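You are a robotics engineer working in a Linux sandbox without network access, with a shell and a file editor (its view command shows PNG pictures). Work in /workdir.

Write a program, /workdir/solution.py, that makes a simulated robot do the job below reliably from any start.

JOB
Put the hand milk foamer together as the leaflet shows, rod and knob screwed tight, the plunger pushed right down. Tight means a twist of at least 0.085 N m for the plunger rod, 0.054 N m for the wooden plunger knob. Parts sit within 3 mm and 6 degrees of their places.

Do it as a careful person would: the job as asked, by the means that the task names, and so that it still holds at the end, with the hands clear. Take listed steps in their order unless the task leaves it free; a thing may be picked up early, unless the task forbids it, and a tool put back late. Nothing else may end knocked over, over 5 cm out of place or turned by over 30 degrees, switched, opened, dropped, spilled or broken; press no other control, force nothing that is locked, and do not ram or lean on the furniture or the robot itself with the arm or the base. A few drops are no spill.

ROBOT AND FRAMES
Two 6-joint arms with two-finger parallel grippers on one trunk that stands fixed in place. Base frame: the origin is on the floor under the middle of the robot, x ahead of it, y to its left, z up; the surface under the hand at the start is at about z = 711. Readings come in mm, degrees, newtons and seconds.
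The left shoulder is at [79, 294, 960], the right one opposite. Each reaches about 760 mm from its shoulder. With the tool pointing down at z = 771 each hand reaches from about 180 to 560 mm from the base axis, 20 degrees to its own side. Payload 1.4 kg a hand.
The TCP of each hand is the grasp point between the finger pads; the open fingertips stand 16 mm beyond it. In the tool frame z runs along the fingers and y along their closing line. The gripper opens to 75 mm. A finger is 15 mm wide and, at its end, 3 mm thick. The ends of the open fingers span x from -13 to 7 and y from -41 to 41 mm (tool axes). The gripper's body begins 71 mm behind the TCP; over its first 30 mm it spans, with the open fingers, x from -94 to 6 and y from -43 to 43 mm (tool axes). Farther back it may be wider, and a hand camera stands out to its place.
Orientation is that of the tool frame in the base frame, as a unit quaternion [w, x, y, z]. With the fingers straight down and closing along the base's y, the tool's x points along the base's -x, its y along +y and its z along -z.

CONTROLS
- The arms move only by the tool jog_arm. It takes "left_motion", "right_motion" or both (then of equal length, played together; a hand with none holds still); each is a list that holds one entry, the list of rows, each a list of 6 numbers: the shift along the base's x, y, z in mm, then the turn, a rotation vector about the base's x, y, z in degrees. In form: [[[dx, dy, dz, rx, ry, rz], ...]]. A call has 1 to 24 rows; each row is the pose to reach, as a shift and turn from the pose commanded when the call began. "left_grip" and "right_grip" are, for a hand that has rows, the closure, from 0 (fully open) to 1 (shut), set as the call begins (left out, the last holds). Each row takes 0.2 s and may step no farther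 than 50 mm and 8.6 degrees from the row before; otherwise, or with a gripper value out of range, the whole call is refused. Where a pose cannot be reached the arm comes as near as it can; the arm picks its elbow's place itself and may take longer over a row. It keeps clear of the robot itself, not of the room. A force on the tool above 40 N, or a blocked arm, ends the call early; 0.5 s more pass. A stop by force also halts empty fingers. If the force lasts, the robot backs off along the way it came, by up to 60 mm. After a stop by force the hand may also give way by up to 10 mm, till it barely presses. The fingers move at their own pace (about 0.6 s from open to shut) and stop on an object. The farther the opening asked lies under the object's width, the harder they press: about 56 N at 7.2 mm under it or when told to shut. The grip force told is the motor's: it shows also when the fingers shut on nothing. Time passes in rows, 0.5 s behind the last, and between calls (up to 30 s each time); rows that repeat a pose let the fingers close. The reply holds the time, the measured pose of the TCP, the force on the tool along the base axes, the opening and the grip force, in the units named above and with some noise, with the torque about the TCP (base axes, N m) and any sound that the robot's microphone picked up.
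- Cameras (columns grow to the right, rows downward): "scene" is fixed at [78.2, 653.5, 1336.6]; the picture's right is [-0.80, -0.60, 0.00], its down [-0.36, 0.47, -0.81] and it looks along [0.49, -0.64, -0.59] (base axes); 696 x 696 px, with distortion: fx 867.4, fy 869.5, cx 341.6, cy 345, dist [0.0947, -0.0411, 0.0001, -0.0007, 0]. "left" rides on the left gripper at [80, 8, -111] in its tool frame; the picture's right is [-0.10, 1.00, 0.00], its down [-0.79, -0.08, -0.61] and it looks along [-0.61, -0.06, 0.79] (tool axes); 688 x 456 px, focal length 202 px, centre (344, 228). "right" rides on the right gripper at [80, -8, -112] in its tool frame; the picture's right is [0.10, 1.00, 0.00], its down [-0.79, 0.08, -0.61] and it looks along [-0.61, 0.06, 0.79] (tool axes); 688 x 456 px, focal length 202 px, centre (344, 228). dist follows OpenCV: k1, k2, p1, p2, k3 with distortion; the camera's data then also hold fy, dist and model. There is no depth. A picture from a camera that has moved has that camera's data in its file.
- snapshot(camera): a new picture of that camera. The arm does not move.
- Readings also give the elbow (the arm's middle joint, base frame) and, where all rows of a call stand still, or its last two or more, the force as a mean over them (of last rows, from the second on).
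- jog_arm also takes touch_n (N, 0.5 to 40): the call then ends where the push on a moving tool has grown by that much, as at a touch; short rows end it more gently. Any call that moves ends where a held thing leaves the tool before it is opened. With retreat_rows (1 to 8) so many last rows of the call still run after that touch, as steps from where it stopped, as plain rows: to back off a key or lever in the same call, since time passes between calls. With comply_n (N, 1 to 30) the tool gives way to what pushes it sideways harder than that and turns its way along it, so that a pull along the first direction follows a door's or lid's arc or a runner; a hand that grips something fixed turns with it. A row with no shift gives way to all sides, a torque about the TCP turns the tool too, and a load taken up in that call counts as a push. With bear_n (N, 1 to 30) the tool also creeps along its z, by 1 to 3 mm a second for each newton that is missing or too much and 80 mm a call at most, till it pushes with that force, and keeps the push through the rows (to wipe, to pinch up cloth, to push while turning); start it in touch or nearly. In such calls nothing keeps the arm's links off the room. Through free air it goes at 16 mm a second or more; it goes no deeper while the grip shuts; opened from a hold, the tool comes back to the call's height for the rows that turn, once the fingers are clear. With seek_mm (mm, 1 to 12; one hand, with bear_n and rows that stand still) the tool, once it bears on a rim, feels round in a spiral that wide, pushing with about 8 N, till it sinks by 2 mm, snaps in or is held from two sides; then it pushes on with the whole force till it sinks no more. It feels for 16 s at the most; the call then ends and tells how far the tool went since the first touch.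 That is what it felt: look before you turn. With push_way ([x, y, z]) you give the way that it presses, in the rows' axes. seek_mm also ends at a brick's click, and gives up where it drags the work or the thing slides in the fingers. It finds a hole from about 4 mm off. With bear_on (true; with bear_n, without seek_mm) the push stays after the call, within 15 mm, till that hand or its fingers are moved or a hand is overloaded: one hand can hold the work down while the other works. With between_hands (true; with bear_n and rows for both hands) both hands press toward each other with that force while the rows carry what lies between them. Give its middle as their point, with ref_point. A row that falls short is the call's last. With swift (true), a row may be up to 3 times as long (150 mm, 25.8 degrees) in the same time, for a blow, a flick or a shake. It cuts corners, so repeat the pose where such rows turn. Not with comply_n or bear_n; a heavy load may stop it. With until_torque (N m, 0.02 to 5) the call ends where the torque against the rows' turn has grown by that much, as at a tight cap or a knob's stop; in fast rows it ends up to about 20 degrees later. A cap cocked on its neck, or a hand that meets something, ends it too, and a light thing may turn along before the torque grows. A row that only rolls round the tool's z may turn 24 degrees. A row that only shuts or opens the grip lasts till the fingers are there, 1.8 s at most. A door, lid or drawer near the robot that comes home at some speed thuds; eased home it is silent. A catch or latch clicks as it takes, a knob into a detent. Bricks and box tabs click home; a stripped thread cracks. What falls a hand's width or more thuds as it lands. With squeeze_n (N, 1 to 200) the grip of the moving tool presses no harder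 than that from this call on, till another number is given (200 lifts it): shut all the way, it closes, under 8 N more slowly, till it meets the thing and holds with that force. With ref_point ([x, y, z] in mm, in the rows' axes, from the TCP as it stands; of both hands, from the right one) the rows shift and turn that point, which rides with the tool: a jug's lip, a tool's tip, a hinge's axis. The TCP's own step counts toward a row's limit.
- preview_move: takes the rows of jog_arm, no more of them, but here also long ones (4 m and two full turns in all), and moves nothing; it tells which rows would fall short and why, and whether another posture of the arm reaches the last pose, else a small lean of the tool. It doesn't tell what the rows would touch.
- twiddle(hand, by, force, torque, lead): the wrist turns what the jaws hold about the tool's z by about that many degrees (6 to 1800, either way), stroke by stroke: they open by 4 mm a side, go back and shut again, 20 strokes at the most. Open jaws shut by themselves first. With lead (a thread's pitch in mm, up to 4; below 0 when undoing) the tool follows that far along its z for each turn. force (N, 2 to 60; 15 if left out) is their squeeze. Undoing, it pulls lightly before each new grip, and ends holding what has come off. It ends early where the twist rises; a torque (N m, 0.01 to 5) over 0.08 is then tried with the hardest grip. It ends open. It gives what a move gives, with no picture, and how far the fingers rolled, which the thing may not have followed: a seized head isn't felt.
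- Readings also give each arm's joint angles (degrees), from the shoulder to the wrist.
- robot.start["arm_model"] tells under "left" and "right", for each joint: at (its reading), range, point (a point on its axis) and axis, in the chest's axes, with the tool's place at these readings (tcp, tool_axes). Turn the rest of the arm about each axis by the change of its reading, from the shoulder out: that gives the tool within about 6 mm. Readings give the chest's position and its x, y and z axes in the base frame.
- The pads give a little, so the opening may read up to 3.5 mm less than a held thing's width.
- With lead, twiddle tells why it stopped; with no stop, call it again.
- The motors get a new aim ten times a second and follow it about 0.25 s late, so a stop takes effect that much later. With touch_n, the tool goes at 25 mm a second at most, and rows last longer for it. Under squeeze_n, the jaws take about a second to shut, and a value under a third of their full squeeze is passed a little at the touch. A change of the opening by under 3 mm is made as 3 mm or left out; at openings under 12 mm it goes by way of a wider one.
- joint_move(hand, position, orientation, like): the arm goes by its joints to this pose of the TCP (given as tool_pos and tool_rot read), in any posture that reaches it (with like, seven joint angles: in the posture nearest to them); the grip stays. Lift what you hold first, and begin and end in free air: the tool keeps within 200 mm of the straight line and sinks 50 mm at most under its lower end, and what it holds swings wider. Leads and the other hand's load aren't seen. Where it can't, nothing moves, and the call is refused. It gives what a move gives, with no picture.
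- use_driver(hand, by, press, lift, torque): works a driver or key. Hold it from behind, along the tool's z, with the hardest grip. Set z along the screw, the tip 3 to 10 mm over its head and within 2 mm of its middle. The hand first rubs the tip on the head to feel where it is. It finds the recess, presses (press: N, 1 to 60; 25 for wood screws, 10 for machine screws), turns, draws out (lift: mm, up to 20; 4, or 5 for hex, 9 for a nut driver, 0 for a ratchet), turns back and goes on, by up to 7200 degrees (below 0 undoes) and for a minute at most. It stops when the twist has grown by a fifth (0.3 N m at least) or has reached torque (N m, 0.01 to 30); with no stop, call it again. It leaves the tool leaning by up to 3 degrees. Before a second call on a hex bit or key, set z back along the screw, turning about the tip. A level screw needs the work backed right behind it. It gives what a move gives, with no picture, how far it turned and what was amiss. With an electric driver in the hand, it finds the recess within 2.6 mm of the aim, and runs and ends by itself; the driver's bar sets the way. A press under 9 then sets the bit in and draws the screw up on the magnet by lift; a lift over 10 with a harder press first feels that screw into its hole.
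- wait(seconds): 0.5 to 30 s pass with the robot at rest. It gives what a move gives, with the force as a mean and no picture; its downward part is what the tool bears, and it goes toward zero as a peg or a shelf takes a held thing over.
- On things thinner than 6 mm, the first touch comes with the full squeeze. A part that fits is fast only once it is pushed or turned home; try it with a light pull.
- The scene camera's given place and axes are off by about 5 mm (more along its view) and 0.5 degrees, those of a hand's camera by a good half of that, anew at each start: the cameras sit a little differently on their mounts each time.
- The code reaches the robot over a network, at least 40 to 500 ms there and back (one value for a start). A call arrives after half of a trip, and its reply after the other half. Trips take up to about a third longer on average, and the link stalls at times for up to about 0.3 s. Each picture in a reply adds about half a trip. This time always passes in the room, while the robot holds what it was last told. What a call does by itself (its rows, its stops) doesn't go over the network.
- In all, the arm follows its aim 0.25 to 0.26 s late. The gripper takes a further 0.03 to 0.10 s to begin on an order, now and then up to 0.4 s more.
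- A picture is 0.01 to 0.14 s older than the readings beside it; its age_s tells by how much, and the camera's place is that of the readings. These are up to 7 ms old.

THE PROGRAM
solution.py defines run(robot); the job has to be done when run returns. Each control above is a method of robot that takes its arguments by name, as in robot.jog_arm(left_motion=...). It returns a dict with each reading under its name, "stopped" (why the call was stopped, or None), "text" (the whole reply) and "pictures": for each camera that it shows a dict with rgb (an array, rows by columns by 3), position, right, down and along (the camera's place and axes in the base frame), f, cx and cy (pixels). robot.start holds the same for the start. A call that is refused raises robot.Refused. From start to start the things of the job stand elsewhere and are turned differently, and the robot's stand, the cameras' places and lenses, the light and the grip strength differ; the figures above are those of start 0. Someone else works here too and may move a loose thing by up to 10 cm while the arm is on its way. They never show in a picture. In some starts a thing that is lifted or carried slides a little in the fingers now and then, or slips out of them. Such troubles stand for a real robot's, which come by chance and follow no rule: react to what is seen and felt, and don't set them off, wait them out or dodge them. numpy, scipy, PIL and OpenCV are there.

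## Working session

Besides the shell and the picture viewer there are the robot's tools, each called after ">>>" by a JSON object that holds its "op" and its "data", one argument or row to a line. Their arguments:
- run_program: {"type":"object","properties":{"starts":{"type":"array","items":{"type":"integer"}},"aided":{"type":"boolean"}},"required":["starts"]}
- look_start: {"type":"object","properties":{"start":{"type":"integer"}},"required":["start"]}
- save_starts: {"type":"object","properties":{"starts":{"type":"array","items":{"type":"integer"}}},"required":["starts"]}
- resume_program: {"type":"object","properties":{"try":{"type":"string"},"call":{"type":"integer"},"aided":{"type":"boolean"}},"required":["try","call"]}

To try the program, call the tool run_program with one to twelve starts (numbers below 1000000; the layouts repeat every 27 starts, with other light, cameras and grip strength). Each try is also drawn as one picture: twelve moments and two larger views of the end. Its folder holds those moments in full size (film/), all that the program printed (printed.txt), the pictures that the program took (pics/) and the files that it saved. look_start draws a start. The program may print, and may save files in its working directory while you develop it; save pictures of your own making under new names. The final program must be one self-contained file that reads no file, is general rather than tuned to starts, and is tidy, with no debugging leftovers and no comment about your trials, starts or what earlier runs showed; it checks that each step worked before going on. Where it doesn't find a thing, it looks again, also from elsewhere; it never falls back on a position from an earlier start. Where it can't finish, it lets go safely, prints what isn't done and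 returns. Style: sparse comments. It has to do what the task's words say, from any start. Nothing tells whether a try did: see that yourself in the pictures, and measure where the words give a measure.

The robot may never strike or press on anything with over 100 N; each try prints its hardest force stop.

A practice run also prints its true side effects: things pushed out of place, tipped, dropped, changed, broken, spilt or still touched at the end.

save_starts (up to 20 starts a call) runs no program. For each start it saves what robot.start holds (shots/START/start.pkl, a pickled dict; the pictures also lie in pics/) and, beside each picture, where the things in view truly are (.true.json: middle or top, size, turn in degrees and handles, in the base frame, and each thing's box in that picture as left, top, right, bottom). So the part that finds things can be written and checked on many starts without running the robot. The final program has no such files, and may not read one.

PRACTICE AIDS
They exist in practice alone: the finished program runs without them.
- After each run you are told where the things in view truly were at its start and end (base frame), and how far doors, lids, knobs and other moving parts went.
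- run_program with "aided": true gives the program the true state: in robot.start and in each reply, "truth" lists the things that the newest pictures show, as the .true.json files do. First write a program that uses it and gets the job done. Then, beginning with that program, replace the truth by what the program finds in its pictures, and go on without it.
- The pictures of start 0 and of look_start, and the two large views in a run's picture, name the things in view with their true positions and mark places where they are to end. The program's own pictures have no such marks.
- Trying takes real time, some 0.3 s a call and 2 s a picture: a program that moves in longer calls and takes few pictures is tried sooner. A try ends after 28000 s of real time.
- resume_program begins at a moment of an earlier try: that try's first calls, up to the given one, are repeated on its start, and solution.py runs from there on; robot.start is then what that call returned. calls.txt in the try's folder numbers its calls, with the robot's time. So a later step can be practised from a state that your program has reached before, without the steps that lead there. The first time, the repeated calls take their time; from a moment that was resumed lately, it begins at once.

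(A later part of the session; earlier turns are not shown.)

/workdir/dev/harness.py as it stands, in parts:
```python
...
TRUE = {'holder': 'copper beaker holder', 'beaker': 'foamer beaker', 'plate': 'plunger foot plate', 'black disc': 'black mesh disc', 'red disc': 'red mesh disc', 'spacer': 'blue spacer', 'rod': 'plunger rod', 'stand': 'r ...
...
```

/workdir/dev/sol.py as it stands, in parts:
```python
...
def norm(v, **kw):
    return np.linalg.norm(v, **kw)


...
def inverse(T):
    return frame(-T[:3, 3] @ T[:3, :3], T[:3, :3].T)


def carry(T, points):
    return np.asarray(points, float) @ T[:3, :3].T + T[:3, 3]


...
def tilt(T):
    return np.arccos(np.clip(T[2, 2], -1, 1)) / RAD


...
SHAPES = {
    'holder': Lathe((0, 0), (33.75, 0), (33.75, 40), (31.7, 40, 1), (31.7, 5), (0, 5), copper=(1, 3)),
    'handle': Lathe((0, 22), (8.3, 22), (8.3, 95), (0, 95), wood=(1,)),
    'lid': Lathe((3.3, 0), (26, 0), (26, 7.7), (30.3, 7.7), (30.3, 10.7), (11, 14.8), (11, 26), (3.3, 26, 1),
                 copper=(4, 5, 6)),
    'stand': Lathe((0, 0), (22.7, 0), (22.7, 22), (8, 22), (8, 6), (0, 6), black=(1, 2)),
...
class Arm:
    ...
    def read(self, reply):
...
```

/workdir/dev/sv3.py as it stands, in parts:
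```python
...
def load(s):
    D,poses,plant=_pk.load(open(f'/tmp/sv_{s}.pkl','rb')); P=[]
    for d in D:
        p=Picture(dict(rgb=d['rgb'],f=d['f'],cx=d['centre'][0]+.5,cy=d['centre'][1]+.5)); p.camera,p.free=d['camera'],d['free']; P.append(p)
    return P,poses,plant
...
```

```bash
cd /workdir; cat src/g_job.py; cat dev/xa.py dev/harness.py dev/trace.py dev/cond.py dev/build.py
```

```text
# ---------------------------------------------------------------- the job

# What goes on what: the heights of the target's mouth and of the seat, the play at the mouth and in the seat.
Fit = collections.namedtuple('Fit', 'target mouth seat play slack')
FITS = {
    'beaker': Fit('holder', 40, 5, 1.6, 0.8),
    'black disc': Fit('plate', 37, 8.7, 1.1, 0.12),
    'spacer': Fit('plate', 37, 13.7, 1.1, 0.12),
    'red disc': Fit('plate', 37, 23.7, 1.1, 0.12),
    'rod': Fit('plate', 37, 35, 1.1, 0.1),
    'plate': Fit('beaker', 115, 5, 1.6, 1.0),
    'lid': Fit('rod', 133, 73.3, 1.1, 0.25),
    'knob': Fit('rod', 133, 130, 1.1, 0.05),
}
# The turn that runs a thread down, with some to spare, and the part's height when it is home.
THREADS = {'rod': (2400, 29), 'knob': (2300, 125)}
REACH = {0: 440, 15: 490, 30: 550, 45: 610}


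class Job:
    def __init__(self, robot):
        self.world = World(robot)
        self.finder = Finder(self.world)
        self.hands = Hands(self.world, self.finder)
        self.turned, self.knob_press = {'rod': 0, 'knob': 0}, 18

    def free_spots(self, body):
        """Places on the table where a thing fits, its present one first, and the gap that each leaves round it."""
        w, edge = self.world, max(body.shape.radius, 20) + 5
        spots = box_points(np.arange(w.front + edge, w.back - edge, 8), np.arange(w.left_end - edge, -430, -6), [TABLE])
        spots = np.vstack([[*body.point()[:2], TABLE], spots])
        gap = w.gaps(body, spots)
        if spots[0, 0] < w.front + edge - 8 or spots[0, 1] > w.left_end - edge + 8:
            gap[0] = 0
        return spots, gap

    @staticmethod
    def best_spots(spots, merit):
        chosen = []
        while len(chosen) < 12 and merit.max() > -np.inf:
            chosen.append(Errand(spots[merit.argmax()], (0, 22), []))
            merit = np.where(norm(spots - chosen[-1].goal, axis=1) > 35, merit, -np.inf)
        return chosen

    def shoulder_distances(self, spots):
        return np.array([norm((spots - arm.shoulder)[:, :2], axis=1) for arm in self.world.arms])

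    def work_spots(self, body, guests, later, stay):
        """Where to build on a thing: under a hand that can turn there, within reach of the guests that go on it, and
        not in the way to these or to the things taken later. stay is the merit of leaving it where it is."""
        w = self.world
        spots, gap = self.free_spots(body)
        far = self.shoulder_distances(spots)
        near, height = far.min(0), 120 if body is w['holder'] else 40
        merit = np.minimum(gap, 45) / 3 - np.maximum(near - 400, 0) / 6 - np.maximum(330 - near, 0) / 6
        merit[0] += stay
        merit[(gap < 8) | (near > 470)] = -np.inf
        for shape, T in w.fixtures.values():
            room = np.min([shape.distance(carry(inverse(T), spots + h * UP)) for h in (200, 330)], 0)
            merit -= np.maximum(130 - room, 0) / 2
        if body is not w['holder']:
            merit -= np.maximum(150 - norm(spots - w['holder'].point(), axis=1), 0) / 6
            merit -= 14 * (self.shoulder_distances(w['holder'].point()[None])[far.argmin(0), 0] > 610)
        keep = np.flatnonzero(merit > -np.inf)
        hand = np.vstack([PALM_SKIN[::2], *both_fingers(FINGER_SKIN[::3], 60)])
        for name in guests + later:
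            best = np.full(len(keep), -25.0)
            for way in self.hands.ways(w[name])[:60] if w[name].root().known else ():
                X = carry(way.pose, hand)
                room = np.maximum(norm(X[:, None, :2] - spots[keep, :2], axis=2) - body.shape.radius,
                                  X[:, 2:] - TABLE - height).min(0)
                stretch = np.clip(far[w.arms.index(way.arm), keep] - REACH[way.pitch] + 60, 0, 60) * (name in guests)
                best = np.maximum(best, way.merit - 1.2 * np.maximum(25 - room, 0) - stretch / 4)
            merit[keep] += best
        return self.best_spots(spots, merit)

    def relay_spots(self, body):
        spots, gap = self.free_spots(body)
        merit = np.minimum(gap, 50) - self.shoulder_distances(spots).max(0) / 2
        return self.best_spots(spots, np.where(gap > 10, merit, -np.inf))

    def station(self, name, guests, later, stay=12):
        """Puts a thing where it can be built on."""
        body, hands = self.world[name], self.hands
        self.finder.find(body)
        spots = self.work_spots(body, guests, later, stay)
        if not spots:
            raise Trouble(f'there is no room to build on the {name}')
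        if not hands.held and norm(spots[0].goal - body.point()) < 5:
            return
        spots += self.relay_spots(body)
        if not hands.held:
            hands.take(body, spots)
        hands.set_down(spots)
        if self.shoulder_distances(body.point()[None]).min() > 475:
            raise Trouble(f'the {name} is still too far away')

    def fetch(self, body, errand):
        """Brings a thing over its goal, by way of the table where no one grip will do."""
        hands = self.hands
        for _ in range(3):
            if not hands.held:
                self.finder.find(body)
                hands.take(body, [errand] + self.relay_spots(body))
            if hands.bring(errand):
                return
            hands.set_down(self.relay_spots(body))
        raise Trouble(f'the {body.name} cannot be brought to its place')

    def fit(self, name):
        w, hands, fit = self.world, self.hands, FITS[name]
        body, target = w[name], w[fit.target]
        if body.parent is target:
            return
        self.finder.find(target)
        mates = [b for b in w.group(target.root()) if b.name != 'handle']
        self.fetch(body, Errand(target.point(fit.mouth), (fit.seat - fit.mouth, 18), mates))
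        arm, above = hands.way.arm, max(2.5, 1.5 - hands.way.low)
        self.finder.confirm(arm, target)
        hands.enter(target, fit)
        if name not in THREADS and hands.lower(target, fit.seat + above + 8 * (name == 'lid'), fit.slack + 0.3) > 8:
            hands.withdraw(target, fit)
        if name == 'lid':
            hands.lower(w['beaker'], 107.3 + above, None)
        body.put(target, frame(fit.seat * UP), [fit.slack, fit.slack, 0.3, 0.15, 0.15, 1])
        hands.let_go()
        target.jolt(1)
        self.finder.confirm_seat(arm, body)

    def reach_round(self, name, low, width):
        """Puts an open hand round a part; first moves the work if no hand can turn it where it stands."""
        part = self.world[name]
        self.finder.find(part)
        sweep = None if self.hands.held else self.hands.sweep(part, low, width, (0, 15))
        if sweep is None:
            self.station(part.root().name, [], [], -100)
            raise Trouble(f'there was no room to turn the {name}')
        self.hands.go_round(sweep)
        return sweep

    def turn(self, sweep, press, angle):
        part, name = sweep.part, sweep.part.name
        angle, twist = self.hands.stroke(sweep, press, angle)
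        self.turned[name] += angle
        total, home = THREADS[name]
        height = np.interp(self.turned[name], [0, total - 150], [FITS[name].seat, home])
        part.put(part.parent, frame(height * UP), part.play)
        self.finder.confirm(sweep.arm, part)
        return angle, twist

    def run_down(self, sweep):
        name = sweep.part.name
        while self.turned[name] < THREADS[name][0]:
            self.turn(sweep, 7, max(THREADS[name][0] - self.turned[name] + 5, 110))

    def tighten(self, sweep, press, twist):
        """Turns a part, pressed down, till what it is screwed to slips on its base; that slip limits the twist."""
        name, total, met = sweep.part.name, 0, 0
        for _ in range(10):
            angle, felt = self.turn(sweep, press, 70)
            total, met = total + angle, met + (felt > twist)
            if met >= 2 and total > 130:
                return
        self.turned[name] = THREADS[name][0] - 400
        raise Trouble(f'the {name} is not tight')

    def screw_rod(self):
        shaft = self.reach_round('rod', 84, 6.2)
        self.run_down(shaft)
        foot = self.hands.sweep(shaft.part, 14, 14, (-20,))
        if foot:
            self.hands.go_round(foot)
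            self.tighten(foot, 28, 0.125)
        else:
            self.tighten(shaft, 18, 0.08)
            self.knob_press = 24

    def screw_knob(self):
        sweep = self.reach_round('knob', 5, 26.7)
        self.run_down(sweep)
        self.tighten(sweep, self.knob_press, 0.085)
        self.hands.open_and_rise(sweep.arm, opened(sweep.width))
        self.finder.confirm_seat(sweep.arm, sweep.part)

    def leave(self):
        if self.hands.held:
            self.hands.set_down(self.relay_spots(self.hands.held))
        for arm in self.world.arms:
            self.world.park(arm)

    def steps(self):
        stack = ['black disc', 'spacer', 'red disc', 'rod']
        return [
            ('finding the parts', self.finder.survey),
            ('setting out the holder', self.station, 'holder', ['beaker', 'lid', 'knob'], ['plate'] + stack),
            ('the beaker in the holder', self.fit, 'beaker'),
            ('setting out the foot plate', self.station, 'plate', stack, []),
            *((f'the {name} on the stud', self.fit, name) for name in stack),
            ('screwing the rod tight', self.screw_rod),
            ('the plunger in the beaker', self.fit, 'plate'),
            ('the lid over the rod', self.fit, 'lid'),
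            ('the knob on the rod', self.fit, 'knob'),
            ('screwing the knob tight', self.screw_knob),
        ]

    def attempt(self, step, *args):
        """Tries a step several times. Gives what went wrong last, or None if it worked."""
        for _ in range(7):
            try:
                if self.hands.held:
                    self.hands.check_grip(0.5)
                return step(*args)
            except (Trouble, self.world.robot.Refused) as error:
                trouble = str(error)
                print('Setback:', trouble)
        return trouble


def run(robot):
    job = Job(robot)
    steps = job.steps()
    for number, (_, step, *args) in enumerate(steps):
        trouble = job.attempt(step, *args)
        if trouble:
            print(f'Giving up: {trouble}. Not done:', '; '.join(label for label, *_ in steps[number:]))
            break
    else:
        print('The foamer is put together.')
    if job.attempt(job.leave):
        print('The hands could not be taken clear.')
def exp(robot, j=None, first=0):
    j = j or Job(robot)
    for i, (label, step, *args) in list(enumerate(j.steps()))[first:]:
        j.step = i; cp(j, f'{i} {label}')
        trouble = j.attempt(step, *args)
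        if trouble: break
    left = j.attempt(j.leave)
    print(f'FAILED {label}: {trouble}' if trouble else 'ALL DONE', left or '')
def run(robot): harness(robot, exp, quiet=True)

# ================= dev harness
import pickle as _pk, time as _tm, sys as _sys, os as _os, json as _js, traceback as _tb
np.set_printoptions(precision=2, suppress=True, linewidth=200)
class Tap:
    def __init__(s, robot, n=0):
        s._r = robot; s.start = robot.start; s.Refused = robot.Refused; s.n = n; s.log = []; s.truth = {}; s.note(robot.start); s.t = 0
    def note(s, r):
        t = r.get('truth') or []
        if isinstance(t, dict): t = t.get('things') or [x for v in t.values() for x in (v['things'] if isinstance(v, dict) else v)]
        for x in t: s.truth[x['name']] = x
    def __getattr__(s, name):
        f = getattr(s._r, name)
        def call(**kw):
            s.n += 1
            r = f(**kw); s.note(r); s.t = r.get('time', s.t)
            s.log.append((s.n, name, kw, {k: v for k, v in r.items() if k != 'pictures'}))
            if r.get('stopped'): print(f'  [{s.n}] STOP', r['stopped'])
            extra = [l for l in r.get('text', '').split('\n') if not l.startswith(('stops so far', 'left_', 'right_', 'time', 'chest', 'left joints', 'right joints'))]
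            if name != 'snapshot' and extra: print(f'  [{s.n}]', ' | '.join(extra)[:400])
            return r
        return call
class _Pk(_pk.Pickler):
    def persistent_id(s, o):
        if isinstance(o, Tap): return 'robot'
        if isinstance(o, Picture): return 'none'
        if isinstance(o, type) and globals().get(o.__name__) is o: return 'class ' + o.__name__
        for k, v in SHAPES.items():
            if o is v: return 'shape ' + k
def save_state(o, name):
    with open(name, 'wb') as f: _Pk(f).dump(o)
def load_state(name, robot):
    class U(_pk.Unpickler):
        def persistent_load(s, k): return robot if k == 'robot' else None if k == 'none' else globals()[k[6:]] if k.startswith('class') else SHAPES[k[6:]]
    return U(open(name, 'rb')).load()
def checkpoint(w, tag=''):
    save_state(w, f'cp{w.robot.n}.pkl'); print(f'== checkpoint {w.robot.n} {tag} t={w.robot.t}')
_look, _pic = World.look, Arm.picture
def _picture(s, shot=None):
    if shot is None: p = _pic(s)
    else: p = Picture(shot); p.mask_hand(s.mount, s.width)
    p.n = s.robot.n if shot is None else 0; p.q = s.q.copy(); return p
def _logged_look(s, arm, *restless, picture=None):
    picture = _look(s, arm, *restless, picture=picture)
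    seen = {b.name: b.match for b in s.present() if b.match is not None}
    LOOKS.append(dict(n=picture.n, side=arm.side, q=arm.q.copy(), lag=arm.lag, cam=arm.camera(), mount=arm.mount, width=arm.width, seen=seen, poses={b.name: b.pose() for b in s.present()}, held=[b.name for b in s.present() if b.rides_on(arm)], score={b.name: b.score for b in restless}))
    return picture
LOOKS, SAVE_LOOKS, VERBOSE = [], False, False
World.look, Arm.picture = _logged_look, _picture
TRUE = {'holder': 'copper beaker holder', 'beaker': 'foamer beaker', 'plate': 'plunger foot plate', 'black disc': 'black mesh disc', 'red disc': 'red mesh disc', 'spacer': 'blue spacer', 'rod': 'plunger rod', 'stand': 'rod stand', 'lid': 'copper foamer lid', 'knob': 'wooden plunger knob'}
def true_pose(truth, name):
    t = truth.get(TRUE['holder' if name == 'handle' else name])
    if t is None: return None
    R = rot([0, 0, t['yaw']]); p = np.array([*t['centre'][:2], t['foot_top_z'][0]], float)
    if name in ('holder', 'handle'): p += R[:, 0] * (-17.5 + (HANDLE_OUT if name == 'handle' else 0))
    return frame(p, R)
def init_from_truth(w, truth):
    for name in TRUE:
        T = true_pose(truth, name)
        if T is not None: w[name].put(None, T, [.6, .6, .1 if T[2, 3] < 712 else .5, .1, .1, 2])
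    w['handle'].put(w['holder'], frame([HANDLE_OUT, 0, 0]), [1, .1, 1, 0, 0, 0])
    init_fixtures(w, truth)
def init_fixtures(w, truth):
    t = truth.get('disc rest') or dict(centre=(np.array(truth['black mesh disc']['centre']) + truth['red mesh disc']['centre']) / 2, yaw=truth['red mesh disc']['yaw']); w.fixtures['rest'] = Block([-75, -25, 0], [75, 25, 12]), frame([*t['centre'][:2], TABLE], rot([0, 0, t['yaw']]))
    if 'bamboo plant' in truth:
        t = truth['bamboo plant']; w.fixtures['plant'] = Lathe((0, 0), (56, 0), (56, 90), (30, 90), (30, 250), (75, 250), (75, 380), (100, 380), (100, 620), (0, 620)), frame([*t['centre'][:2], TABLE])
        x, y = t['centre'][:2]; w.fixtures['leaflet'] = Block([0, -210, 0], [30, 210, 300]), frame([x + 28, y + 275, TABLE], rot([0, 20, 0]))
def tr(w, *names):
    return ' | '.join(f"{n} {w.robot.truth[TRUE[n]]['centre'][:2]} y{w.robot.truth[TRUE[n]]['yaw']:.0f} z{w.robot.truth[TRUE[n]]['foot_top_z']} t{w.robot.truth[TRUE[n]].get('tilt')}" for n in names)
def harness(robot, f, n=0, quiet=False):
    tap = Tap(robot, n); t0 = _tm.time(); out = _sys.stdout
    if quiet: _sys.stdout = open('trace.txt', 'w', buffering=1)
    try: f(tap)
    except Exception: print(_tb.format_exc())
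    _pk.dump((tap.log, LOOKS), open('log.pkl', 'wb')); _sys.stdout = out
    if quiet: print(open('trace.txt').read().strip().split('\n')[-1][:150])
    print('real', round(_tm.time() - t0), 'sim', tap.t, 'calls', tap.n)
def _wrap(cls, name, after):
    f = getattr(cls, name)
    def g(s, *a, **k):
        r = f(s, *a, **k); after(s, r, *a, **k); return r
    setattr(cls, name, g)
def _T(w, n): return true_pose(w.robot.truth, n) if n in TRUE or n == 'handle' else None
def _v(v, d=0): return '(' + ','.join(f'{x:.{d}f}' for x in v) + ')'
def _t(w, n):
    T = _T(w, n); t = w.robot.truth.get(TRUE.get(n)) or {}
    return '' if T is None else f"@{_v(T[:3, 3])}" + (f"t{t['tilt']}" if t.get('tilt') else '')
def _r(w, a, b):
    A, B = _T(w, a), _T(w, b)
    return '' if A is None or B is None else 't' + _v(A[:3, 3] - B[:3, 3])
def _m(*bs): return 'm' + ','.join('-' if b.match is None else '%.0f' % (100 * b.match) for b in bs)
def _s(b): return 's-' if b.score is None else 's%.0f' % (100 * b.score)
def _p(s, *a): print(f'[{(s.world if hasattr(s, "world") else s).robot.n}]', *a)
_wrap(Finder, 'survey', lambda s, r: _p(s, 'survey err', ' '.join('%.0f' % norm(b.point() - _T(s.world, b.name)[:3, 3]) if _T(s.world, b.name) is not None else '?' for b in s.world.things.values()), 'bounds', _v([s.world.front, s.world.back, s.world.left_end])))
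_wrap(Finder, 'locate', lambda s, r, p, b, least, near=None: (s.world.robot.n > 20 or not r) and _p(s, 'LOCATE', b.name, r, len(p), _v(b.point()), _s(b), _m(b), _t(s.world, b.name)))
_wrap(Hands, 'take', lambda s, r, b, e: _p(s, 'took', b.name, s.way.part.name[:3], s.way.arm.side[0] + str(s.way.pitch), 'w', s.way.arm.width, 'tilt%.0f' % tilt(b.pose()), _m(b), _s(b), _t(s.world, b.name)))
_wrap(Hands, 'bring', lambda s, r, *a: r and _p(s, 'brought', _v(s.held.point()), 'tilt%.0f' % tilt(s.held.pose()), _m(s.held), _s(s.held), _t(s.world, s.held.name)))
def _down(s, spots, f=Hands.set_down):
    b = s.held; f(s, spots); _p(s, 'down', b.name, _v(s.spot.point()), _v(b.point()), _t(s.world, b.name))
Hands.set_down = _down
_wrap(Hands, 'watch', lambda s, r, t, d, *a: _p(s, ' w%.1f' % d, s.held.name[:3], 'b' + _v(s.held.point() - t.point(), 1), _r(s.world, s.held.name, t.name), _m(s.held, t), _s(t.root()), _t(s.world, t.name)))
_wrap(World, 'compare', lambda s, r, *a: _p(s, ' COMPARE stay %.2f risen %.2f' % tuple(r), _t(s, 'plate')))
_wrap(Job, 'fit', lambda s, r, n: _p(s, 'fitted', n, _v(s.world[n].local()[:3, 3], 1), _r(s.world, n, FITS[n].target), _m(s.world[n]), _t(s.world, n)))
_wrap(Hands, 'sweep', lambda s, r, b, *a: _p(s, 'sweep', b.name, r and (r[0], r[1].side, '%.0f' % (180 - tilt(r.grip)))))
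def _rel(w, n):
    t = w.robot.truth; o = {'rod': 'plate', 'knob': 'rod'}[n]
    return (t[TRUE[n]]['yaw'] - t[TRUE[o]]['yaw']) % 360 if t else 0
_wrap(Job, 'turn', lambda s, r, sw, F, a: _p(s, ' stroke', sw.part.name, F, '%.0f tw%.2f' % r, 'z%.1f' % sw.part.local()[2, 3], _m(sw.part), _s(sw.part.root()), 'rel%.0f' % _rel(s.world, sw.part.name), _t(s.world, sw.part.name)))
def cp(j, tag=''):
    save_state(j, f'cp{j.world.robot.n}.pkl'); print(f'== cp {j.world.robot.n} {tag} t={j.world.robot.t}')
"""cond.py RUN starts: one short line per step, plus anything unusual"""
import re,sys,glob
def cond(f):
    out=[];w=0;st=[];probes=0
    for l in open(f):
        l=l.rstrip()
        if l.startswith('== cp') or 'stops so far' in l: continue
        m=re.match(r'\[(\d+)\]\s+(\S+)(.*)',l)
        if not m: out.append('\n  '+l.strip()[:110]+'\n  '); continue
        n,k,r=m.groups()
        if k=='w0.3': probes+=1
        elif k[0]=='w' and k[1].isdigit(): pass
        elif k=='took': x=re.match(r' (.*?) \w+ ([lr]\d+) w (\S+) tilt(\d+) m(\S+)',r); out.append(f'{n}:{x[1][:3]}.{x[2]}'+(f' TILT{x[4]}' if int(x[4])>6 else '')+(f' m{x[5]}' if x[5]=='-' or int(x[5])<45 else ''))
        elif k=='brought':
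            x=re.search(r'tilt(\d+) m(\S+).*@\S+?\)(?:t(\d+))?',r)
            if x and (int(x[1])>6 or int(x[3] or 0)>6): out.append(f'BR{n}:{x[1]}/{x[3]}')
        elif k=='down': out.append('>'+r.split('@')[-1])
        elif k=='fitted':
            x=re.search(r't\((\S+),(\S+),(\S+)\) m(\S+)',r); out.append(f'p{probes} '+(f'z{x[3]} m{x[4]}|' if x else '|')); probes=0
        elif k=='COMPARE': x=re.findall(r'\d\.\d+',r); out.append(f'C{x[0][1:]}/{x[1][1:]}'+r.split(',')[-1].split(')')[0][1:].join('[]'))
        elif k=='sweep': out.append('~'+re.sub(r"[ '()]|eft|ight",'',r.split(' ',2)[2]))
        elif k=='stroke':
            x=r.split()
            if x[1]!='7': out.append(x[3][3:]+'r'+x[7][3:])
        elif k=='survey': out.append(f'sv{max(int(v) for v in r.split("bounds")[0].split()[1:] if v!="?")}')
        else: out.append(f'\n  {l[:100]}\n  ')
    return re.sub(r'\n\s*\n','\n',' '.join(out))
if __name__=='__main__':
    for f in sorted(glob.glob(f'/workdir/runs/{int(sys.argv[1]):03d}_start*/trace.txt')):
        s=f.split('_start')[1].split('/')[0]
        if len(sys.argv)<3 or s in sys.argv[2].split(','): print('#',s,cond(f).rstrip())
"""build.py [exp file | final]: solution.py = src/*.py (+ dev harness + experiment)"""
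import glob,sys,ast
src=''.join(open(f).read() for f in sorted(glob.glob('/workdir/src/*.py')))
open('/workdir/dev/sol.py','w').write(src)
if len(sys.argv)>1:
    out=src.rstrip()+'\n' if sys.argv[1]=='final' else src+''.join(open(f).read() for f in ['/workdir/dev/harness.py','/workdir/dev/trace.py']+sys.argv[1:])
    ast.parse(out); open('/workdir/solution.py','w').write(out)
```

```bash
cd /workdir; python3 dev/cond.py 31; sed -n 1,110p runs/031_start0/trace.txt | cut -c1-150
```

```text
# 0 sv5 26:hol.l30 >(465,183,711) 60:bea.l15 BR64:26/1 
  [66] LOCATE holder False 1 (463,181,711) s6 m61 @(465,183,711)
  Setback: the holder is not where it was
  [83] LOCATE holder True 6 (463,180,711) s6 m61 @(465,183,711)
   BR87:2/59 
  [89] LOCATE holder False 1 (463,181,711) s10 m47 @(465,183,711)
  Setback: the holder is not where it was
  [107] LOCATE holder True 6 (463,180,711) s10 m47 @(465,183,711)
   BR112:2/58 p1 z-4 m71| 182:bla.l0 
  [184] STOP stopped in row 9 (left hand): the force on the tool passed its limit at 40 N (the readings are from
  Setback: the left hand was stopped on its way
  [189] LOCATE plate False 1 (418,276,711) s11 m22 @(391,283,711)
  Setback: the plate is not where it was
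  [204] LOCATE plate True 6 (388,282,711) s11 m22 @(391,283,711)
   p7 z9 m83| 329:spa.l0 p4 z14 m100| 399:red.l15 p7 z24 m87| 484:rod.l45 C.13/.65[30] p3 z35 m79| ~210,l,0 ~130,l,20 .16r208 .15r196 719:pla.l30 p1 z15 m-| 758:lid.l15 
  [788] LOCATE holder False 1 (461,166,711) s12 m43 @(464,167,711)
  Setback: the holder is not where it was
   p1 z28 m15| 
  [802] LOCATE holder False 6 (461,166,711) s12 m43 @(464,167,711)
  [816] LOCATE holder False 6 (461,166,711) s12 m43 @(464,167,711)
  Setback: the holder cannot be seen standing on the table
  [830] LOCATE holder False 6 (461,166,711) s12 m43 @(464,167,711)
  [844] LOCATE holder False 6 (461,166,711) s12 m43 @(464,167,711)
  Setback: the holder cannot be seen standing on the table
  [858] LOCATE holder False 6 (461,166,711) s12 m43 @(464,167,711)
  [872] LOCATE holder False 6 (461,166,711) s12 m43 @(464,167,711)
  Setback: the holder cannot be seen standing on the table
  [886] LOCATE holder False 6 (461,166,711) s12 m43 @(464,167,711)
  [900] LOCATE holder False 6 (461,166,711) s12 m43 @(464,167,711)
  Setback: the holder cannot be seen standing on the table
  [914] LOCATE holder False 6 (461,166,711) s12 m43 @(464,167,711)
  [928] LOCATE holder False 6 (461,166,711) s12 m43 @(464,167,711)
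  Setback: the holder cannot be seen standing on the table
  [942] LOCATE holder False 6 (461,166,711) s12 m43 @(464,167,711)
  [956] LOCATE holder False 6 (461,166,711) s12 m43 @(464,167,711)
  Setback: the holder cannot be seen standing on the table
  [970] LOCATE holder False 6 (461,166,711) s12 m43 @(464,167,711)
  [984] LOCATE holder False 6 (461,166,711) s12 m43 @(464,167,711)
  Setback: the holder cannot be seen standing on the table
  FAILED the knob on the rod: the holder cannot be seen standing on the table
# 7 sv5 24:hol.l45 
  Setback: the left arm cannot reach
   >(468,-220,711) 68:bea.l45 
  [73] LOCATE holder False 1 (466,-219,711) s7 m69 @(468,-220,711)
  Setback: the holder is not where it was
  [89] LOCATE holder True 6 (467,-219,711) s7 m69 @(468,-220,711)
  [94] LOCATE holder False 1 (467,-219,711) s7 m74 @(468,-220,711)
  Setback: the holder is not where it was
  [110] LOCATE holder True 6 (467,-219,711) s7 m74 @(468,-220,711)
   BR113:1/8 
  [115] LOCATE holder False 1 (467,-219,711) s8 m67 @(468,-221,711)
  Setback: the holder is not where it was
  [131] LOCATE holder True 6 (467,-219,711) s8 m67 @(468,-221,711)
   BR136:1/16 
  [138] LOCATE holder False 1 (466,-219,711) s9 m72 @(467,-222,711)
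  Setback: the holder is not where it was
  [154] LOCATE holder True 6 (464,-216,711) s9 m72 @(465,-219,711)
   BR158:3/15 
  [160] LOCATE holder False 1 (464,-217,711) s8 m74 @(465,-219,711)
  Setback: the holder is not where it was
  [175] LOCATE holder True 6 (464,-219,711) s8 m74 @(465,-219,711)
   >(558,-3,711) 211:bea.r30 p1 z5 m62| 249:bla.l0 p1 z9 m51| 280:spa.l30 p1 z14 m65| 306:red.l15 p1 z24 m93| 343:rod.l45 C.21/.63[31] p5 z35 m77| ~210,l,0 
  Setback: the rod is out of reach
   ~140,l,15 
  Setback: the left arm cannot reach
   ~None 626:pla.l30 >(468,220,711) 
  Setback: there was no room to turn the rod
   ~210,l,0 ~60,l,20 .11r182 .11r173 .12r172 .16r169 .12r167 .13r165 742:pla.r45 p1 z7 m-| 792:lid.l30 >(583,-1,711) 824:lid.r30 p1 z73 m77| 864:kno.r15 C.00/.77[41] p4 z130 m93| ~210,r,0 .09r188 .08r188 .07r188 .11r187 .11r188 
  ALL DONE
== cp 0 0 finding the parts t=0
[15] survey err 3 4 4 5 5 4 4 3 3 3 2 bounds (382,638,344)
== cp 15 1 setting out the holder t=33.0
[26] took holder han l30 w 16.9 tilt2 m72 s43 @(539,167,722)t1
[28] brought (461,184,728) tilt4 m85 s46 @(467,186,722)t4
[49] down holder (468,180,711) (464,181,711) @(465,183,711)
== cp 49 2 the beaker in the holder t=100.8
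[60] took beaker bea l15 w 59.3 tilt2 m53 s43 @(507,299,728)t1
[64] brought (491,173,773) tilt26 m28 s31 @(456,186,765)t1
[66] LOCATE holder False 1 (463,181,711) s6 m61 @(465,183,711)
Setback: the holder is not where it was
[83] LOCATE holder True 6 (463,180,711) s6 m61 @(465,183,711)
[87] brought (461,185,751) tilt2 m37 s52 @(460,154,776)t59
[89] LOCATE holder False 1 (463,181,711) s10 m47 @(465,183,711)
Setback: the holder is not where it was
[107] LOCATE holder True 6 (463,180,711) s10 m47 @(465,183,711)
[112] brought (453,177,762) tilt2 m41 s38 @(482,208,820)t58
[137]  w0.3 bea b(-3.8,-3.0,37.7) t(-6,35,115) m43,49 s48 @(465,183,711)
[160]  w1.2 bea b(0.7,3.6,14.3) t(-14,43,104) m42,49 s50 @(465,183,711)
[163]  w1.5 bea b(2.2,7.7,-2.7) t(-16,43,89) m56,50 s53 @(465,183,711)
[166] fitted beaker (-0.2,0.1,5.0) t(1,115,-4) m71 @(465,282,707)t90
== cp 166 3 setting out the foot plate t=262.0
== cp 166 4 the black disc on the stud t=262.0
[182] took black disc bla l0 w 51.0 tilt0 m96 s43 @(420,25,755)
  [184] STOP stopped in row 9 (left hand): the force on the tool passed its limit at 40 N (the readings are from after the stop); the commanded pose i
  [184] stops so far: 1, the hardest at 40 N | stopped in row 9 (left hand): the force on the tool passed its limit at 40 N (the readings are from aft
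Setback: the left hand was stopped on its way
  [186] stops so far: 1, the hardest at 40 N
[187] brought (416,276,775) tilt0 m97 s51 @(417,279,777)t1
[189] LOCATE plate False 1 (418,276,711) s11 m22 @(391,283,711)
Setback: the plate is not where it was
  [191] stops so far: 1, the hardest at 40 N
  [193] stops so far: 1, the hardest at 40 N
  [195] stops so far: 1, the hardest at 40 N
  [197] stops so far: 1, the hardest at 40 N
  [198] stops so far: 1, the hardest at 40 N
  [200] stops so far: 1, the hardest at 40 N
  [202] stops so far: 1, the hardest at 40 N
  [204] stops so far: 1, the hardest at 40 N
[204] LOCATE plate True 6 (388,282,711) s11 m22 @(391,283,711)
  [205] stops so far: 1, the hardest at 40 N
[206] brought (385,285,765) tilt1 m95 s51 @(387,286,765)t1
  [208] stops so far: 1, the hardest at 40 N
  [210] stops so far: 1, the hardest at 40 N
[211]  w0.3 bla b(-0.6,0.2,39.1) t(-1,1,40) m92,87 s44 @(391,283,711)
  [212] stops so far: 1, the hardest at 40 N
  [213] stops so far: 1, the hardest at 40 N
  [214] stops so far: 1, the hardest at 40 N
[215]  w1.2 bla b(-2.5,-0.3,36.7) t(-3,0,37) m98,87 s42 @(391,283,711)
  [216] stops so far: 1, the hardest at 40 N
[217]  w1.2 bla b(-3.0,-0.4,36.5) t(-3,0,37) m98,88 s40 @(391,283,711)
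  [218] stops so far: 1, the hardest at 40 N
[219]  w0.7 bla b(-2.8,-0.4,39.7) t(-3,0,39) m96,87 s44 @(391,283,711)
  [220] stops so far: 1, the hardest at 40 N
  [221] stops so far: 1, the hardest at 40 N
  [222] stops so far: 1, the hardest at 40 N
  [223] stops so far: 1, the hardest at 40 N
[224]  w0.3 bla b(-1.5,-0.2,39.6) t(-2,0,40) m92,88 s45 @(391,283,711)
  [225] stops so far: 1, the hardest at 40 N
[226]  w1.2 bla b(-2.1,-0.3,36.7) t(-3,0,38) m94,88 s41 @(391,283,711)
  [227] stops so far: 1, the hardest at 40 N
[228]  w1.2 bla b(-3.1,-0.2,36.4) t(-3,0,37) m98,91 s39 @(391,283,711)
  [229] stops so far: 1, the hardest at 40 N
[230]  w0.7 bla b(-4.6,-0.1,38.2) t(-5,0,38) m98,91 s43 @(391,283,711)
  [231] stops so far: 1, the hardest at 40 N
  [233] stops so far: 1, the hardest at 40 N
  [234] stops so far: 1, the hardest at 40 N
  [235] stops so far: 1, the hardest at 40 N
  [236] stops so far: 1, the hardest at 40 N
  [237] stops so far: 1, the hardest at 40 N
[238]  w0.3 bla b(0.5,-0.1,39.6) t(0,0,40) m91,85 s46 @(391,283,711)
  [239] stops so far: 1, the hardest at 40 N
[240]  w1.2 bla b(-0.5,-0.4,37.7) t(-1,0,39) m94,88 s42 @(391,283,711)
  [241] stops so far: 1, the hardest at 40 N
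[242]  w0.7 bla b(0.5,-0.3,41.2) t(0,0,41) m94,88 s45 @(391,283,711)
  [243] stops so far: 1, the hardest at 40 N
  [244] stops so far: 1, the hardest at 40 N
[245]  w0.3 bla b(-2.9,0.2,38.8) t(-3,1,38) m93,92 s44 @(391,283,711)
  [246] stops so far: 1, the hardest at 40 N
  [247] stops so far: 1, the hardest at 40 N
  [248] stops so far: 1, the hardest at 40 N
  [249] stops so far: 1, the hardest at 40 N
  [250] stops so far: 1, the hardest at 40 N
  [251] stops so far: 1, the hardest at 40 N
[252]  w1.2 bla b(-2.3,0.2,36.5) t(-2,1,37) m98,89 s40 @(391,283,711)
  [253] stops so far: 1, the hardest at 40 N
[254]  w1.2 bla b(-2.3,0.2,36.4) t(-2,1,37) m98,89 s41 @(391,283,711)
  [255] stops so far: 1, the hardest at 40 N
[256]  w0.7 bla b(-1.7,0.2,40.4) t(-2,1,40) m94,88 s46 @(391,283,711)
  [257] stops so far: 1, the hardest at 40 N
  [258] stops so far: 1, the hardest at 40 N
  [259] stops so far: 1, the hardest at 40 N
  [260] stops so far: 1, the hardest at 40 N
  [261] stops so far: 1, the hardest at 40 N
  [262] stops so far: 1, the hardest at 40 N
  [263] stops so far: 1, the hardest at 40 N
  [264] stops so far: 1, the hardest at 40 N
[265]  w0.3 bla b(0.5,-0.6,39.3) t(1,0,40) m92,88 s45 @(391,283,711)
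  [266] stops so far: 1, the hardest at 40 N
  [267] stops so far: 1, the hardest at 40 N
  [268] stops so far: 1, the hardest at 40 N
  [269] stops so far: 1, the hardest at 40 N
  [270] stops so far: 1, the hardest at 40 N
  [271] stops so far: 1, the hardest at 40 N
[272]  w1.2 bla b(1.2,-0.6,38.9) t(1,0,40) m94,89 s48 @(391,283,711)
  [273] stops so far: 1, the hardest at 40 N
[274]  w0.7 bla b(2.7,-0.6,42.2) t(3,0,42) m96,90 s48 @(391,283,711)
  [275] stops so far: 1, the hardest at 40 N
  [276] stops so far: 1, the hardest at 40 N
  [277] stops so far: 1, the hardest at 40 N
```

```bash
cd /workdir; cat dev/lv.py; ls runs; du -sh runs; df -h /workdir | tail -1; ls runs/031_start0 runs/031_start0/pics | head -40; python3 dev/lv.py 31:0,60,2,beaker 31:0,62,2,beaker 31:0,64,2,beaker 31:7,113,2,beaker
```

```text
"""lv.py run:start n,n,.. [zoom] [focus thing] [nodots]: overlays from the LOOKS log"""
import sys
exec(open('/workdir/dev/off.py').read().split("\nif __na"+"me__")[0])
class FB:
    def __init__(s,n,T): s.name,s.shape,s.T=n,SHAPES[n],T
    def pose(s): return s.T
class FW:
    edges_of=World.edges_of; unhidden=staticmethod(World.unhidden)
    def __init__(s,l): s.b=[FB(n,T) for n,T in l['poses'].items()]; s.l=l
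    def present(s): return s.b
    def camera(s): return s.l['cam']
def lk(r): return _pk.load(open(rundir(r)+'/log.pkl','rb'))[1]
def view(r,n,k=1,focus=None,dots=True,L=None,h=230):
    L=L or lk(r); l=min(L,key=lambda l:abs(l['n']-n)); p=Picture(shot(r,l['n'],l['side'])); p.mask_hand(l['mount'],l['width']); w=FW(l)
    c=np.array([344,200.]) if not focus else p.project(carry(inverse(l['cam']),carry(l['poses'][focus],[0,0,SHAPES[focus].height/2])))
    h=int(h/k); box=None if k==1 else (int(c[0])-h,int(c[1])-h,int(c[0])+h,int(c[1])+h)
    return overlay(w,w,p,box,k,dots=dots)[::-1,::-1],f"{r} {l['n']} "+' '.join(f'{a[:3]}{v:.1f}' for a,v in l['seen'].items() if a in (l['held']+[focus]))
if __name__=='__main__':
    ims=[];lab=[]
    for a in sys.argv[1:]:
        r,n,k,f,*d=a.split(','); i,t=view(r,int(n),float(k),f or None,not d); ims.append(i); lab.append(t)
    sheet(ims,lab,3 if ims[0].shape[1]<600 else 2)
002_start1
004_start0
005_start0
006_start0
007_start0
008_start8
009_start8
010_start10
010_start16
010_start19
010_start2
011_start8
012_start8
013_start8
014_start8
015_start8
016_start8
017_start8
018_start8
019_start8
020_start8
021_start8
022_start8
023_start8
024_start8
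025_start8
026_start8
027_start8
028_start8
029_start8
030_start0
030_start1
030_start11
030_start13
030_start17
030_start2
030_start21
030_start3
030_start4
030_start6
030_start7
030_start9
031_start0
031_start7
2.2G	runs
/dev/vda        252G  4.0G   78G   5% /
runs/031_start0:
calls.txt
cp0.pkl
cp15.pkl
cp166.pkl
cp313.pkl
cp383.pkl
cp471.pkl
cp49.pkl
cp559.pkl
cp702.pkl
cp742.pkl
cp788.pkl
film
film.png
log.pkl
pics
printed.txt
solution.py
trace.txt

runs/031_start0/pics:
000_left.json
000_left.png
000_right.json
000_right.png
000_scene.json
000_scene.png
004_left.json
004_left.png
006_left.json
006_left.png
009_left.json
009_left.png
013_right.json
013_right.png
015_right.json
015_right.png
018_right.json
018_right.png
```

View /workdir/view/a.png

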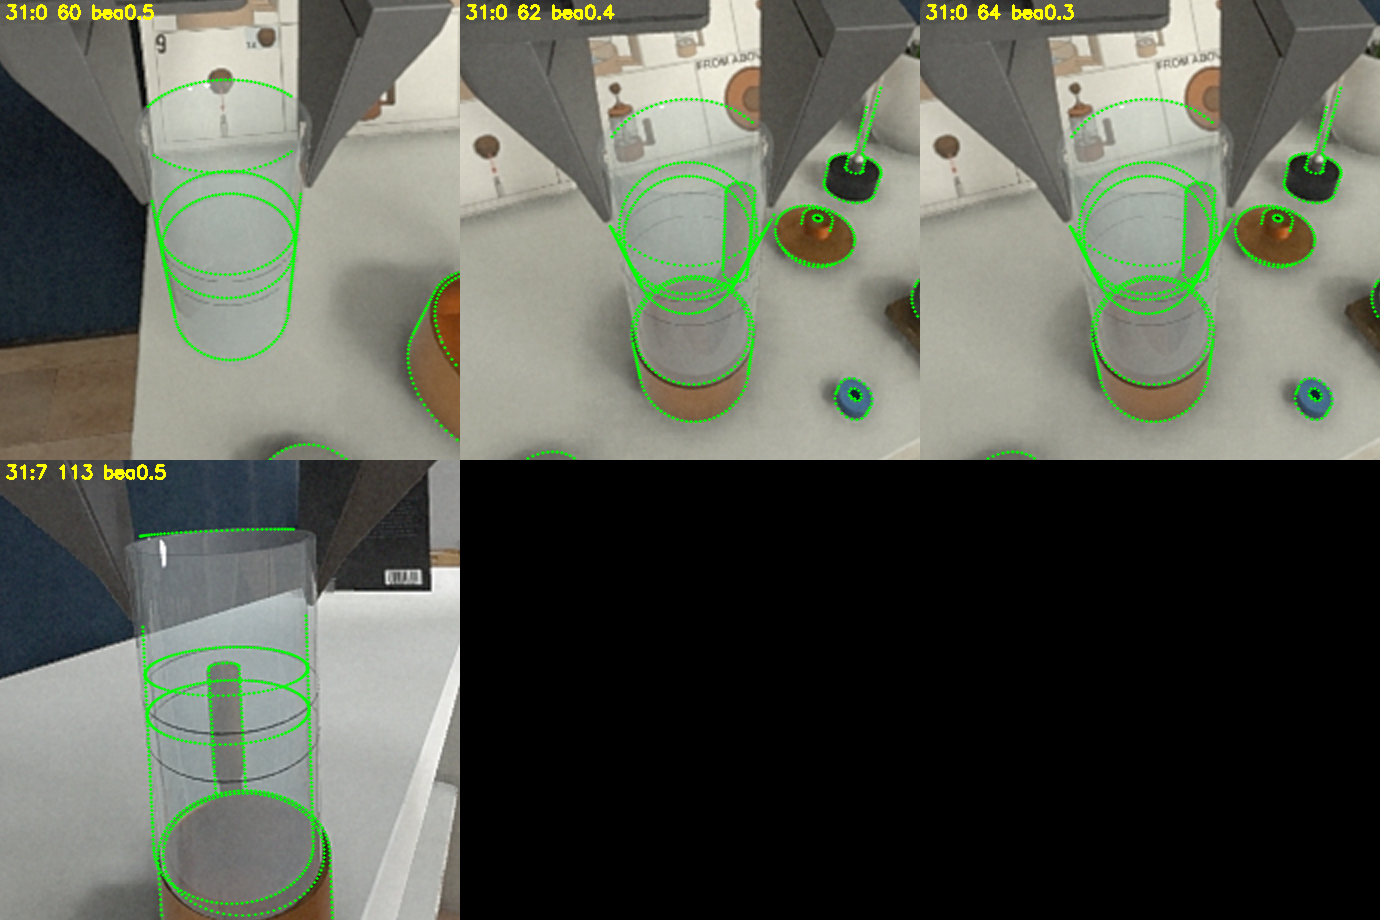

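```bash
cd /workdir; cat dev/off.py | head -60; python3 - <<'E'
import pickle
log,L=pickle.load(open('runs/031_start7/log.pkl','rb'))
for n,name,kw,r in log[100:104]:
    print(n,name,{k:(v if k not in('text','truth') else '..') for k,v in r.items() if 'right' not in k})
print([t for t in log[61][3].get('truth',[])][:2] or [t for t in log[60][3].get('truth',[])][:2])
E
```

```text
"""offline helpers: load a saved look, rerun it, draw overlays"""
import glob,json,sys,os
from PIL import Image
os.system('python3 /workdir/dev/build.py')
exec(open('/workdir/dev/sol.py').read()+open('/workdir/dev/harness.py').read())
SAVE_LOOKS=False
def rundir(r): return glob.glob('/workdir/runs/%03d_start%s'%(int(str(r).split(':')[0]),(str(r).split(':')+['*'])[1]))[0]
def shot(r,n,side):
    files=sorted(glob.glob(f'{rundir(r)}/pics/*_{side}.png'),key=lambda f:int(os.path.basename(f).split('_')[0]))
    ns=[e[0] for e in _pk.load(open(rundir(r)+'/log.pkl','rb'))[0] if e[1]=='snapshot' and e[2]['camera']==side]
    f=(files[0] if n==0 else files[len(files)-len(ns)+ns.index(n)])[:-4]; d=json.load(open(f+'.json')); d={k:np.array(v) if isinstance(v,list) else v for k,v in d.items()}
    d['rgb']=np.array(Image.open(f+'.png').convert('RGB')); return d
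def looks(r): return sorted((int(os.path.basename(f)[4:].split('_')[0]),f[:-4].split('_')[-1]) for f in glob.glob(rundir(r)+'/look*.pkl'))
def state(r,n,side=None):
    f=glob.glob(f'{rundir(r)}/look{n}_{side or "*"}.pkl')[0]; w,side,n=load_state(f,None)
    arm=w.left if side=='left' else w.right; p=Picture(shot(r,n,side)); p.mask_hand(arm.mount,arm.width); p.n=n
    return w,arm,p
def overlay(w,arm,p,box=None,k=1,mask=False,dots=True,gain=1):
    x0,y0,x1,y1=box or (0,0,688,456)
    im=np.clip(p.tone*gain,0,255).astype(np.uint8)
    if mask: im=im.copy(); im[p.free==0,2]=160
    M=np.array([[k,0,-k*x0+(k-1)/2],[0,k,-k*y0+(k-1)/2]],float)
    im=cv2.warpAffine(im,M,(int(k*(x1-x0)),int(k*(y1-y0))),flags=cv2.INTER_CUBIC)
    oth=[(b,b.pose()) for b in w.present()]; cam=arm.camera()
    if dots:
      for b,T in oth:
        rows,_=w.edges_of(b,T,cam,p,oth)
        for u in p.project(rows[:,:3]): cv2.circle(im,tuple(int(v) for v in (M@[*u,1])*16),int(16*(.6 if k<2 else 1)),(0,255,0),-1,cv2.LINE_AA,4)
    return im
def sheet(ims,labels,cols,name='/workdir/view/a.png'):
    ims=[cv2.putText(np.ascontiguousarray(a.copy()),str(l),(5,18),0,0.6,(255,255,0),2) for a,l in zip(ims,labels)]
    H=max(a.shape[0] for a in ims);W=max(a.shape[1] for a in ims)
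    ims=[np.pad(a,((0,H-a.shape[0]),(0,W-a.shape[1]),(0,0))) for a in ims]
    while len(ims)%cols: ims.append(ims[0]*0)
    Image.fromarray(np.vstack([np.hstack(ims[i:i+cols]) for i in range(0,len(ims),cols)])).save(name)
if __name__=='__main__':
    # off.py run n,n,n [zoom] [nodots]
    r=sys.argv[1]; k=float(sys.argv[3]) if len(sys.argv)>3 else 1; ims=[];L=[]
    for n in sys.argv[2].split(','):
        w,arm,p=state(r,int(n)); w.look(arm,p)
        h=int(220/k); box=None if k==1 else (344-h,200-h,344+h,200+h)
        ims.append(overlay(w,arm,p,box,k,mask=k==1,dots=len(sys.argv)<5)[::-1,::-1]);L.append(n)
    sheet(ims,L,2 if k==1 else 3)
101 jog_arm {'stopped': None, 'text': '..', 'time': 227.6, 'left_tool_pos': [378.8, 297.3, 963.0], 'left_tool_rot': [0.267, -0.095, 0.956, 0.078], 'left_wrist_force': [-1.0, 0.3, -1.6], 'left_torque': [0.01, -0.03, -0.01], 'left_gripper_width': 58.9, 'left_grip_force': 27.8, 'left_joint angles': [6.3, -6.8, 0.0, 117.6, 40.2, 104.7, 13.8], 'left_elbow': [48.8, 300.9, 1221.9], "left joints allow a turn about the tool's z of": [140.0, -110.0], 'chest position': [0.1, 0.0, 960.0], 'chest axes': [[1.0, 0.0, 0.0], [0.0, 1.0, 0.0], [0.0, 0.0, 1.0]], 'truth': '..'}
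102 snapshot {'stopped': None, 'text': '..', 'taken': '', 'truth': '..'}
103 jog_arm {'stopped': None, 'text': '..', 'time': 231.3, 'left_tool_pos': [291.9, 381.4, 960.9], 'left_tool_rot': [0.101, 0.078, 0.991, 0.034], 'left_wrist_force': [-0.3, -0.2, -1.9], 'left_torque': [0.01, -0.04, 0.03], 'left_gripper_width': 58.9, 'left_grip_force': 28.2, 'left_joint angles': [-15.3, -8.3, 0.0, 115.8, 60.3, 89.7, -24.3], 'left_elbow': [43.1, 295.1, 1220.9], "left joints allow a turn about the tool's z of": [90.0, -150.0], 'chest position': [0.1, 0.0, 960.0], 'chest axes': [[1.0, 0.0, 0.0], [0.0, 1.0, 0.0], [0.0, 0.0, 1.0]], 'truth': '..'}
104 jog_arm {'stopped': None, 'text': '..', 'time': 234.7, 'left_tool_pos': [292.0, 381.6, 961.1], 'left_tool_rot': [0.101, 0.078, 0.991, 0.034], 'left_wrist_force': [-0.6, -0.7, -1.9], 'left_torque': [-0.01, -0.04, 0.01], 'left_gripper_width': 58.9, 'left_grip_force': 27.3, 'left_joint angles': [-15.4, -8.3, 0.0, 115.8, 60.3, 89.7, -24.3], 'left_elbow': [43.1, 295.1, 1220.9], 'chest position': [0.1, 0.0, 960.0], 'chest axes': [[1.0, 0.0, 0.0], [0.0, 1.0, 0.0], [0.0, 0.0, 1.0]], 'truth': '..'}
[{'name': 'copper beaker holder', 'centre': [479.0, -234.0, 758.0], 'size': [103.0, 68.0, 95.0], 'yaw': -51.0, 'tilt': 0, 'foot_top_z': [711.0, 806.0]}, {'name': 'foamer beaker', 'centre': [582.0, 250.0, 768.0], 'size': [60.0, 60.0, 115.0], 'yaw': -125.0, 'tilt': 0, 'foot_top_z': [711.0, 826.0]}]
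```

```bash
cd /workdir; cat > dev/slide.py <<'E'
"""slide.py RUN: true in-hand positions over each holding spell"""
import sys
exec(open('/workdir/dev/off.py').read().split("\nif __na"+"me__")[0])
for d in sorted(glob.glob(f'/workdir/runs/{int(sys.argv[1]):03d}_start*')):
    if not os.path.exists(d+'/log.pkl'): continue
    log,L=_pk.load(open(d+'/log.pkl','rb')); T={}
    for n,name,kw,r in log:
        if name=='snapshot': T[n]={t['name']:t for t in r.get('truth') or []}
    spells=[];last=None
    for l in L:
        h=[x for x in l['held'] if x in TRUE]
        key=(l['side'],tuple(h))
        if not h: last=None; continue
        if key!=last: spells.append((h,[]))
        last=key
        b=h[0] if 'rod' not in h else 'rod'
        t=T.get(l['n'],{}).get(TRUE[b])
        if t is None: continue
        tool=l['cam']@inverse(l['mount'])
        if b=='holder': spells[-1][1].append((l['n'],carry(inverse(tool),t['centre']),t.get('tilt',0),tilt(l['poses'][b]),np.zeros(3))); continue
        spells[-1][1].append((l['n'],carry(inverse(tool),t['centre']),t.get('tilt',0),tilt(l['poses'][b]),(carry(l['poses'][b],[0,0,SHAPES[b].height/2])-t['centre'])@tool[:3,:3]))
    out=[]
    for h,s in spells:
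        if len(s)<2: continue
        P=np.array([x[1] for x in s]); D=np.diff(P,axis=0); j=[i for i in range(len(D)) if norm(D[i])>float(sys.argv[2])]
        if j: out.append(f"{h[0][:3]} "+' '.join(f"{s[i][0]}>{s[i+1][0]}:({D[i][0]:.0f},{D[i][1]:.0f},{D[i][2]:.0f})t{s[i][2]}>{s[i+1][2]}" for i in j[:3]))
    print(d[-10:],len(spells),' | '.join(out))
E
python3 dev/slide.py 30 3.2; python3 dev/slide.py 31 3.2
```

```text
030_start0 3 
030_start1 10 bea 66>69:(1,-0,3)t1>5
30_start11 1 
30_start13 12 
30_start17 4 hol 32>35:(9,1,-12)t2>25 37>39:(-8,2,8)t25>8
030_start2 5 
30_start21 4 
030_start3 2 
030_start4 11 
030_start6 4 
030_start7 3 
030_start9 10 kno 676>679:(3,-1,-1)t0>1
031_start0 11 bea 73>75:(-2,-2,2)t6>14 | bea 92>95:(1,4,3)t59>11 97>99:(-3,-2,1)t4>16 | bla 182>185:(-4,0,-1)t0>1 194>196:(-2,-2,2)t9>30 | spa 329>332:(-5,-0,-0)t1>1 | red 399>402:(-6,-1,2)t1>0
031_start7 17 bea 79>81:(2,-3,0)t33>14 | bea 116>119:(4,-2,8)t8>14 | bea 144>146:(1,-3,0)t23>3 | kno 864>866:(1,-0,4)t0>1
```

```bash
cd /workdir; python3 dev/lv.py 31:0,166,1.5,beaker 31:0,58,1.5,beaker 31:7,68,1.5,beaker 31:7,70,1.5,beaker 31:7,211,1.5,beaker 31:7,232,1.5,beaker; grep -n "fitted\|took" runs/031_start7/trace.txt | head -8
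```

```text
4:[24] took holder hol l45 w 67.3 tilt3 m92 s50 @(590,141,718)t3
10:[68] took beaker bea l45 w 59.2 tilt6 m53 s46 @(573,252,723)t2
33:[211] took beaker bea r30 w 59.5 tilt2 m77 s36 @(552,-6,721)t2
38:[239] fitted beaker (0.4,0.0,5.4) t(-0,-0,5) m62 @(463,-219,716)
41:[249] took black disc bla l0 w 51.1 tilt0 m96 s37 @(478,84,756)
48:[271] fitted black disc (-0.1,0.1,8.2) t(1,0,9) m51 @(482,191,720)
50:[280] took spacer spa l30 w 16.7 tilt1 m100 s51 @(559,65,732)
56:[297] fitted spacer (-0.0,0.0,13.6) t(0,1,14) m65 @(481,192,725)
```

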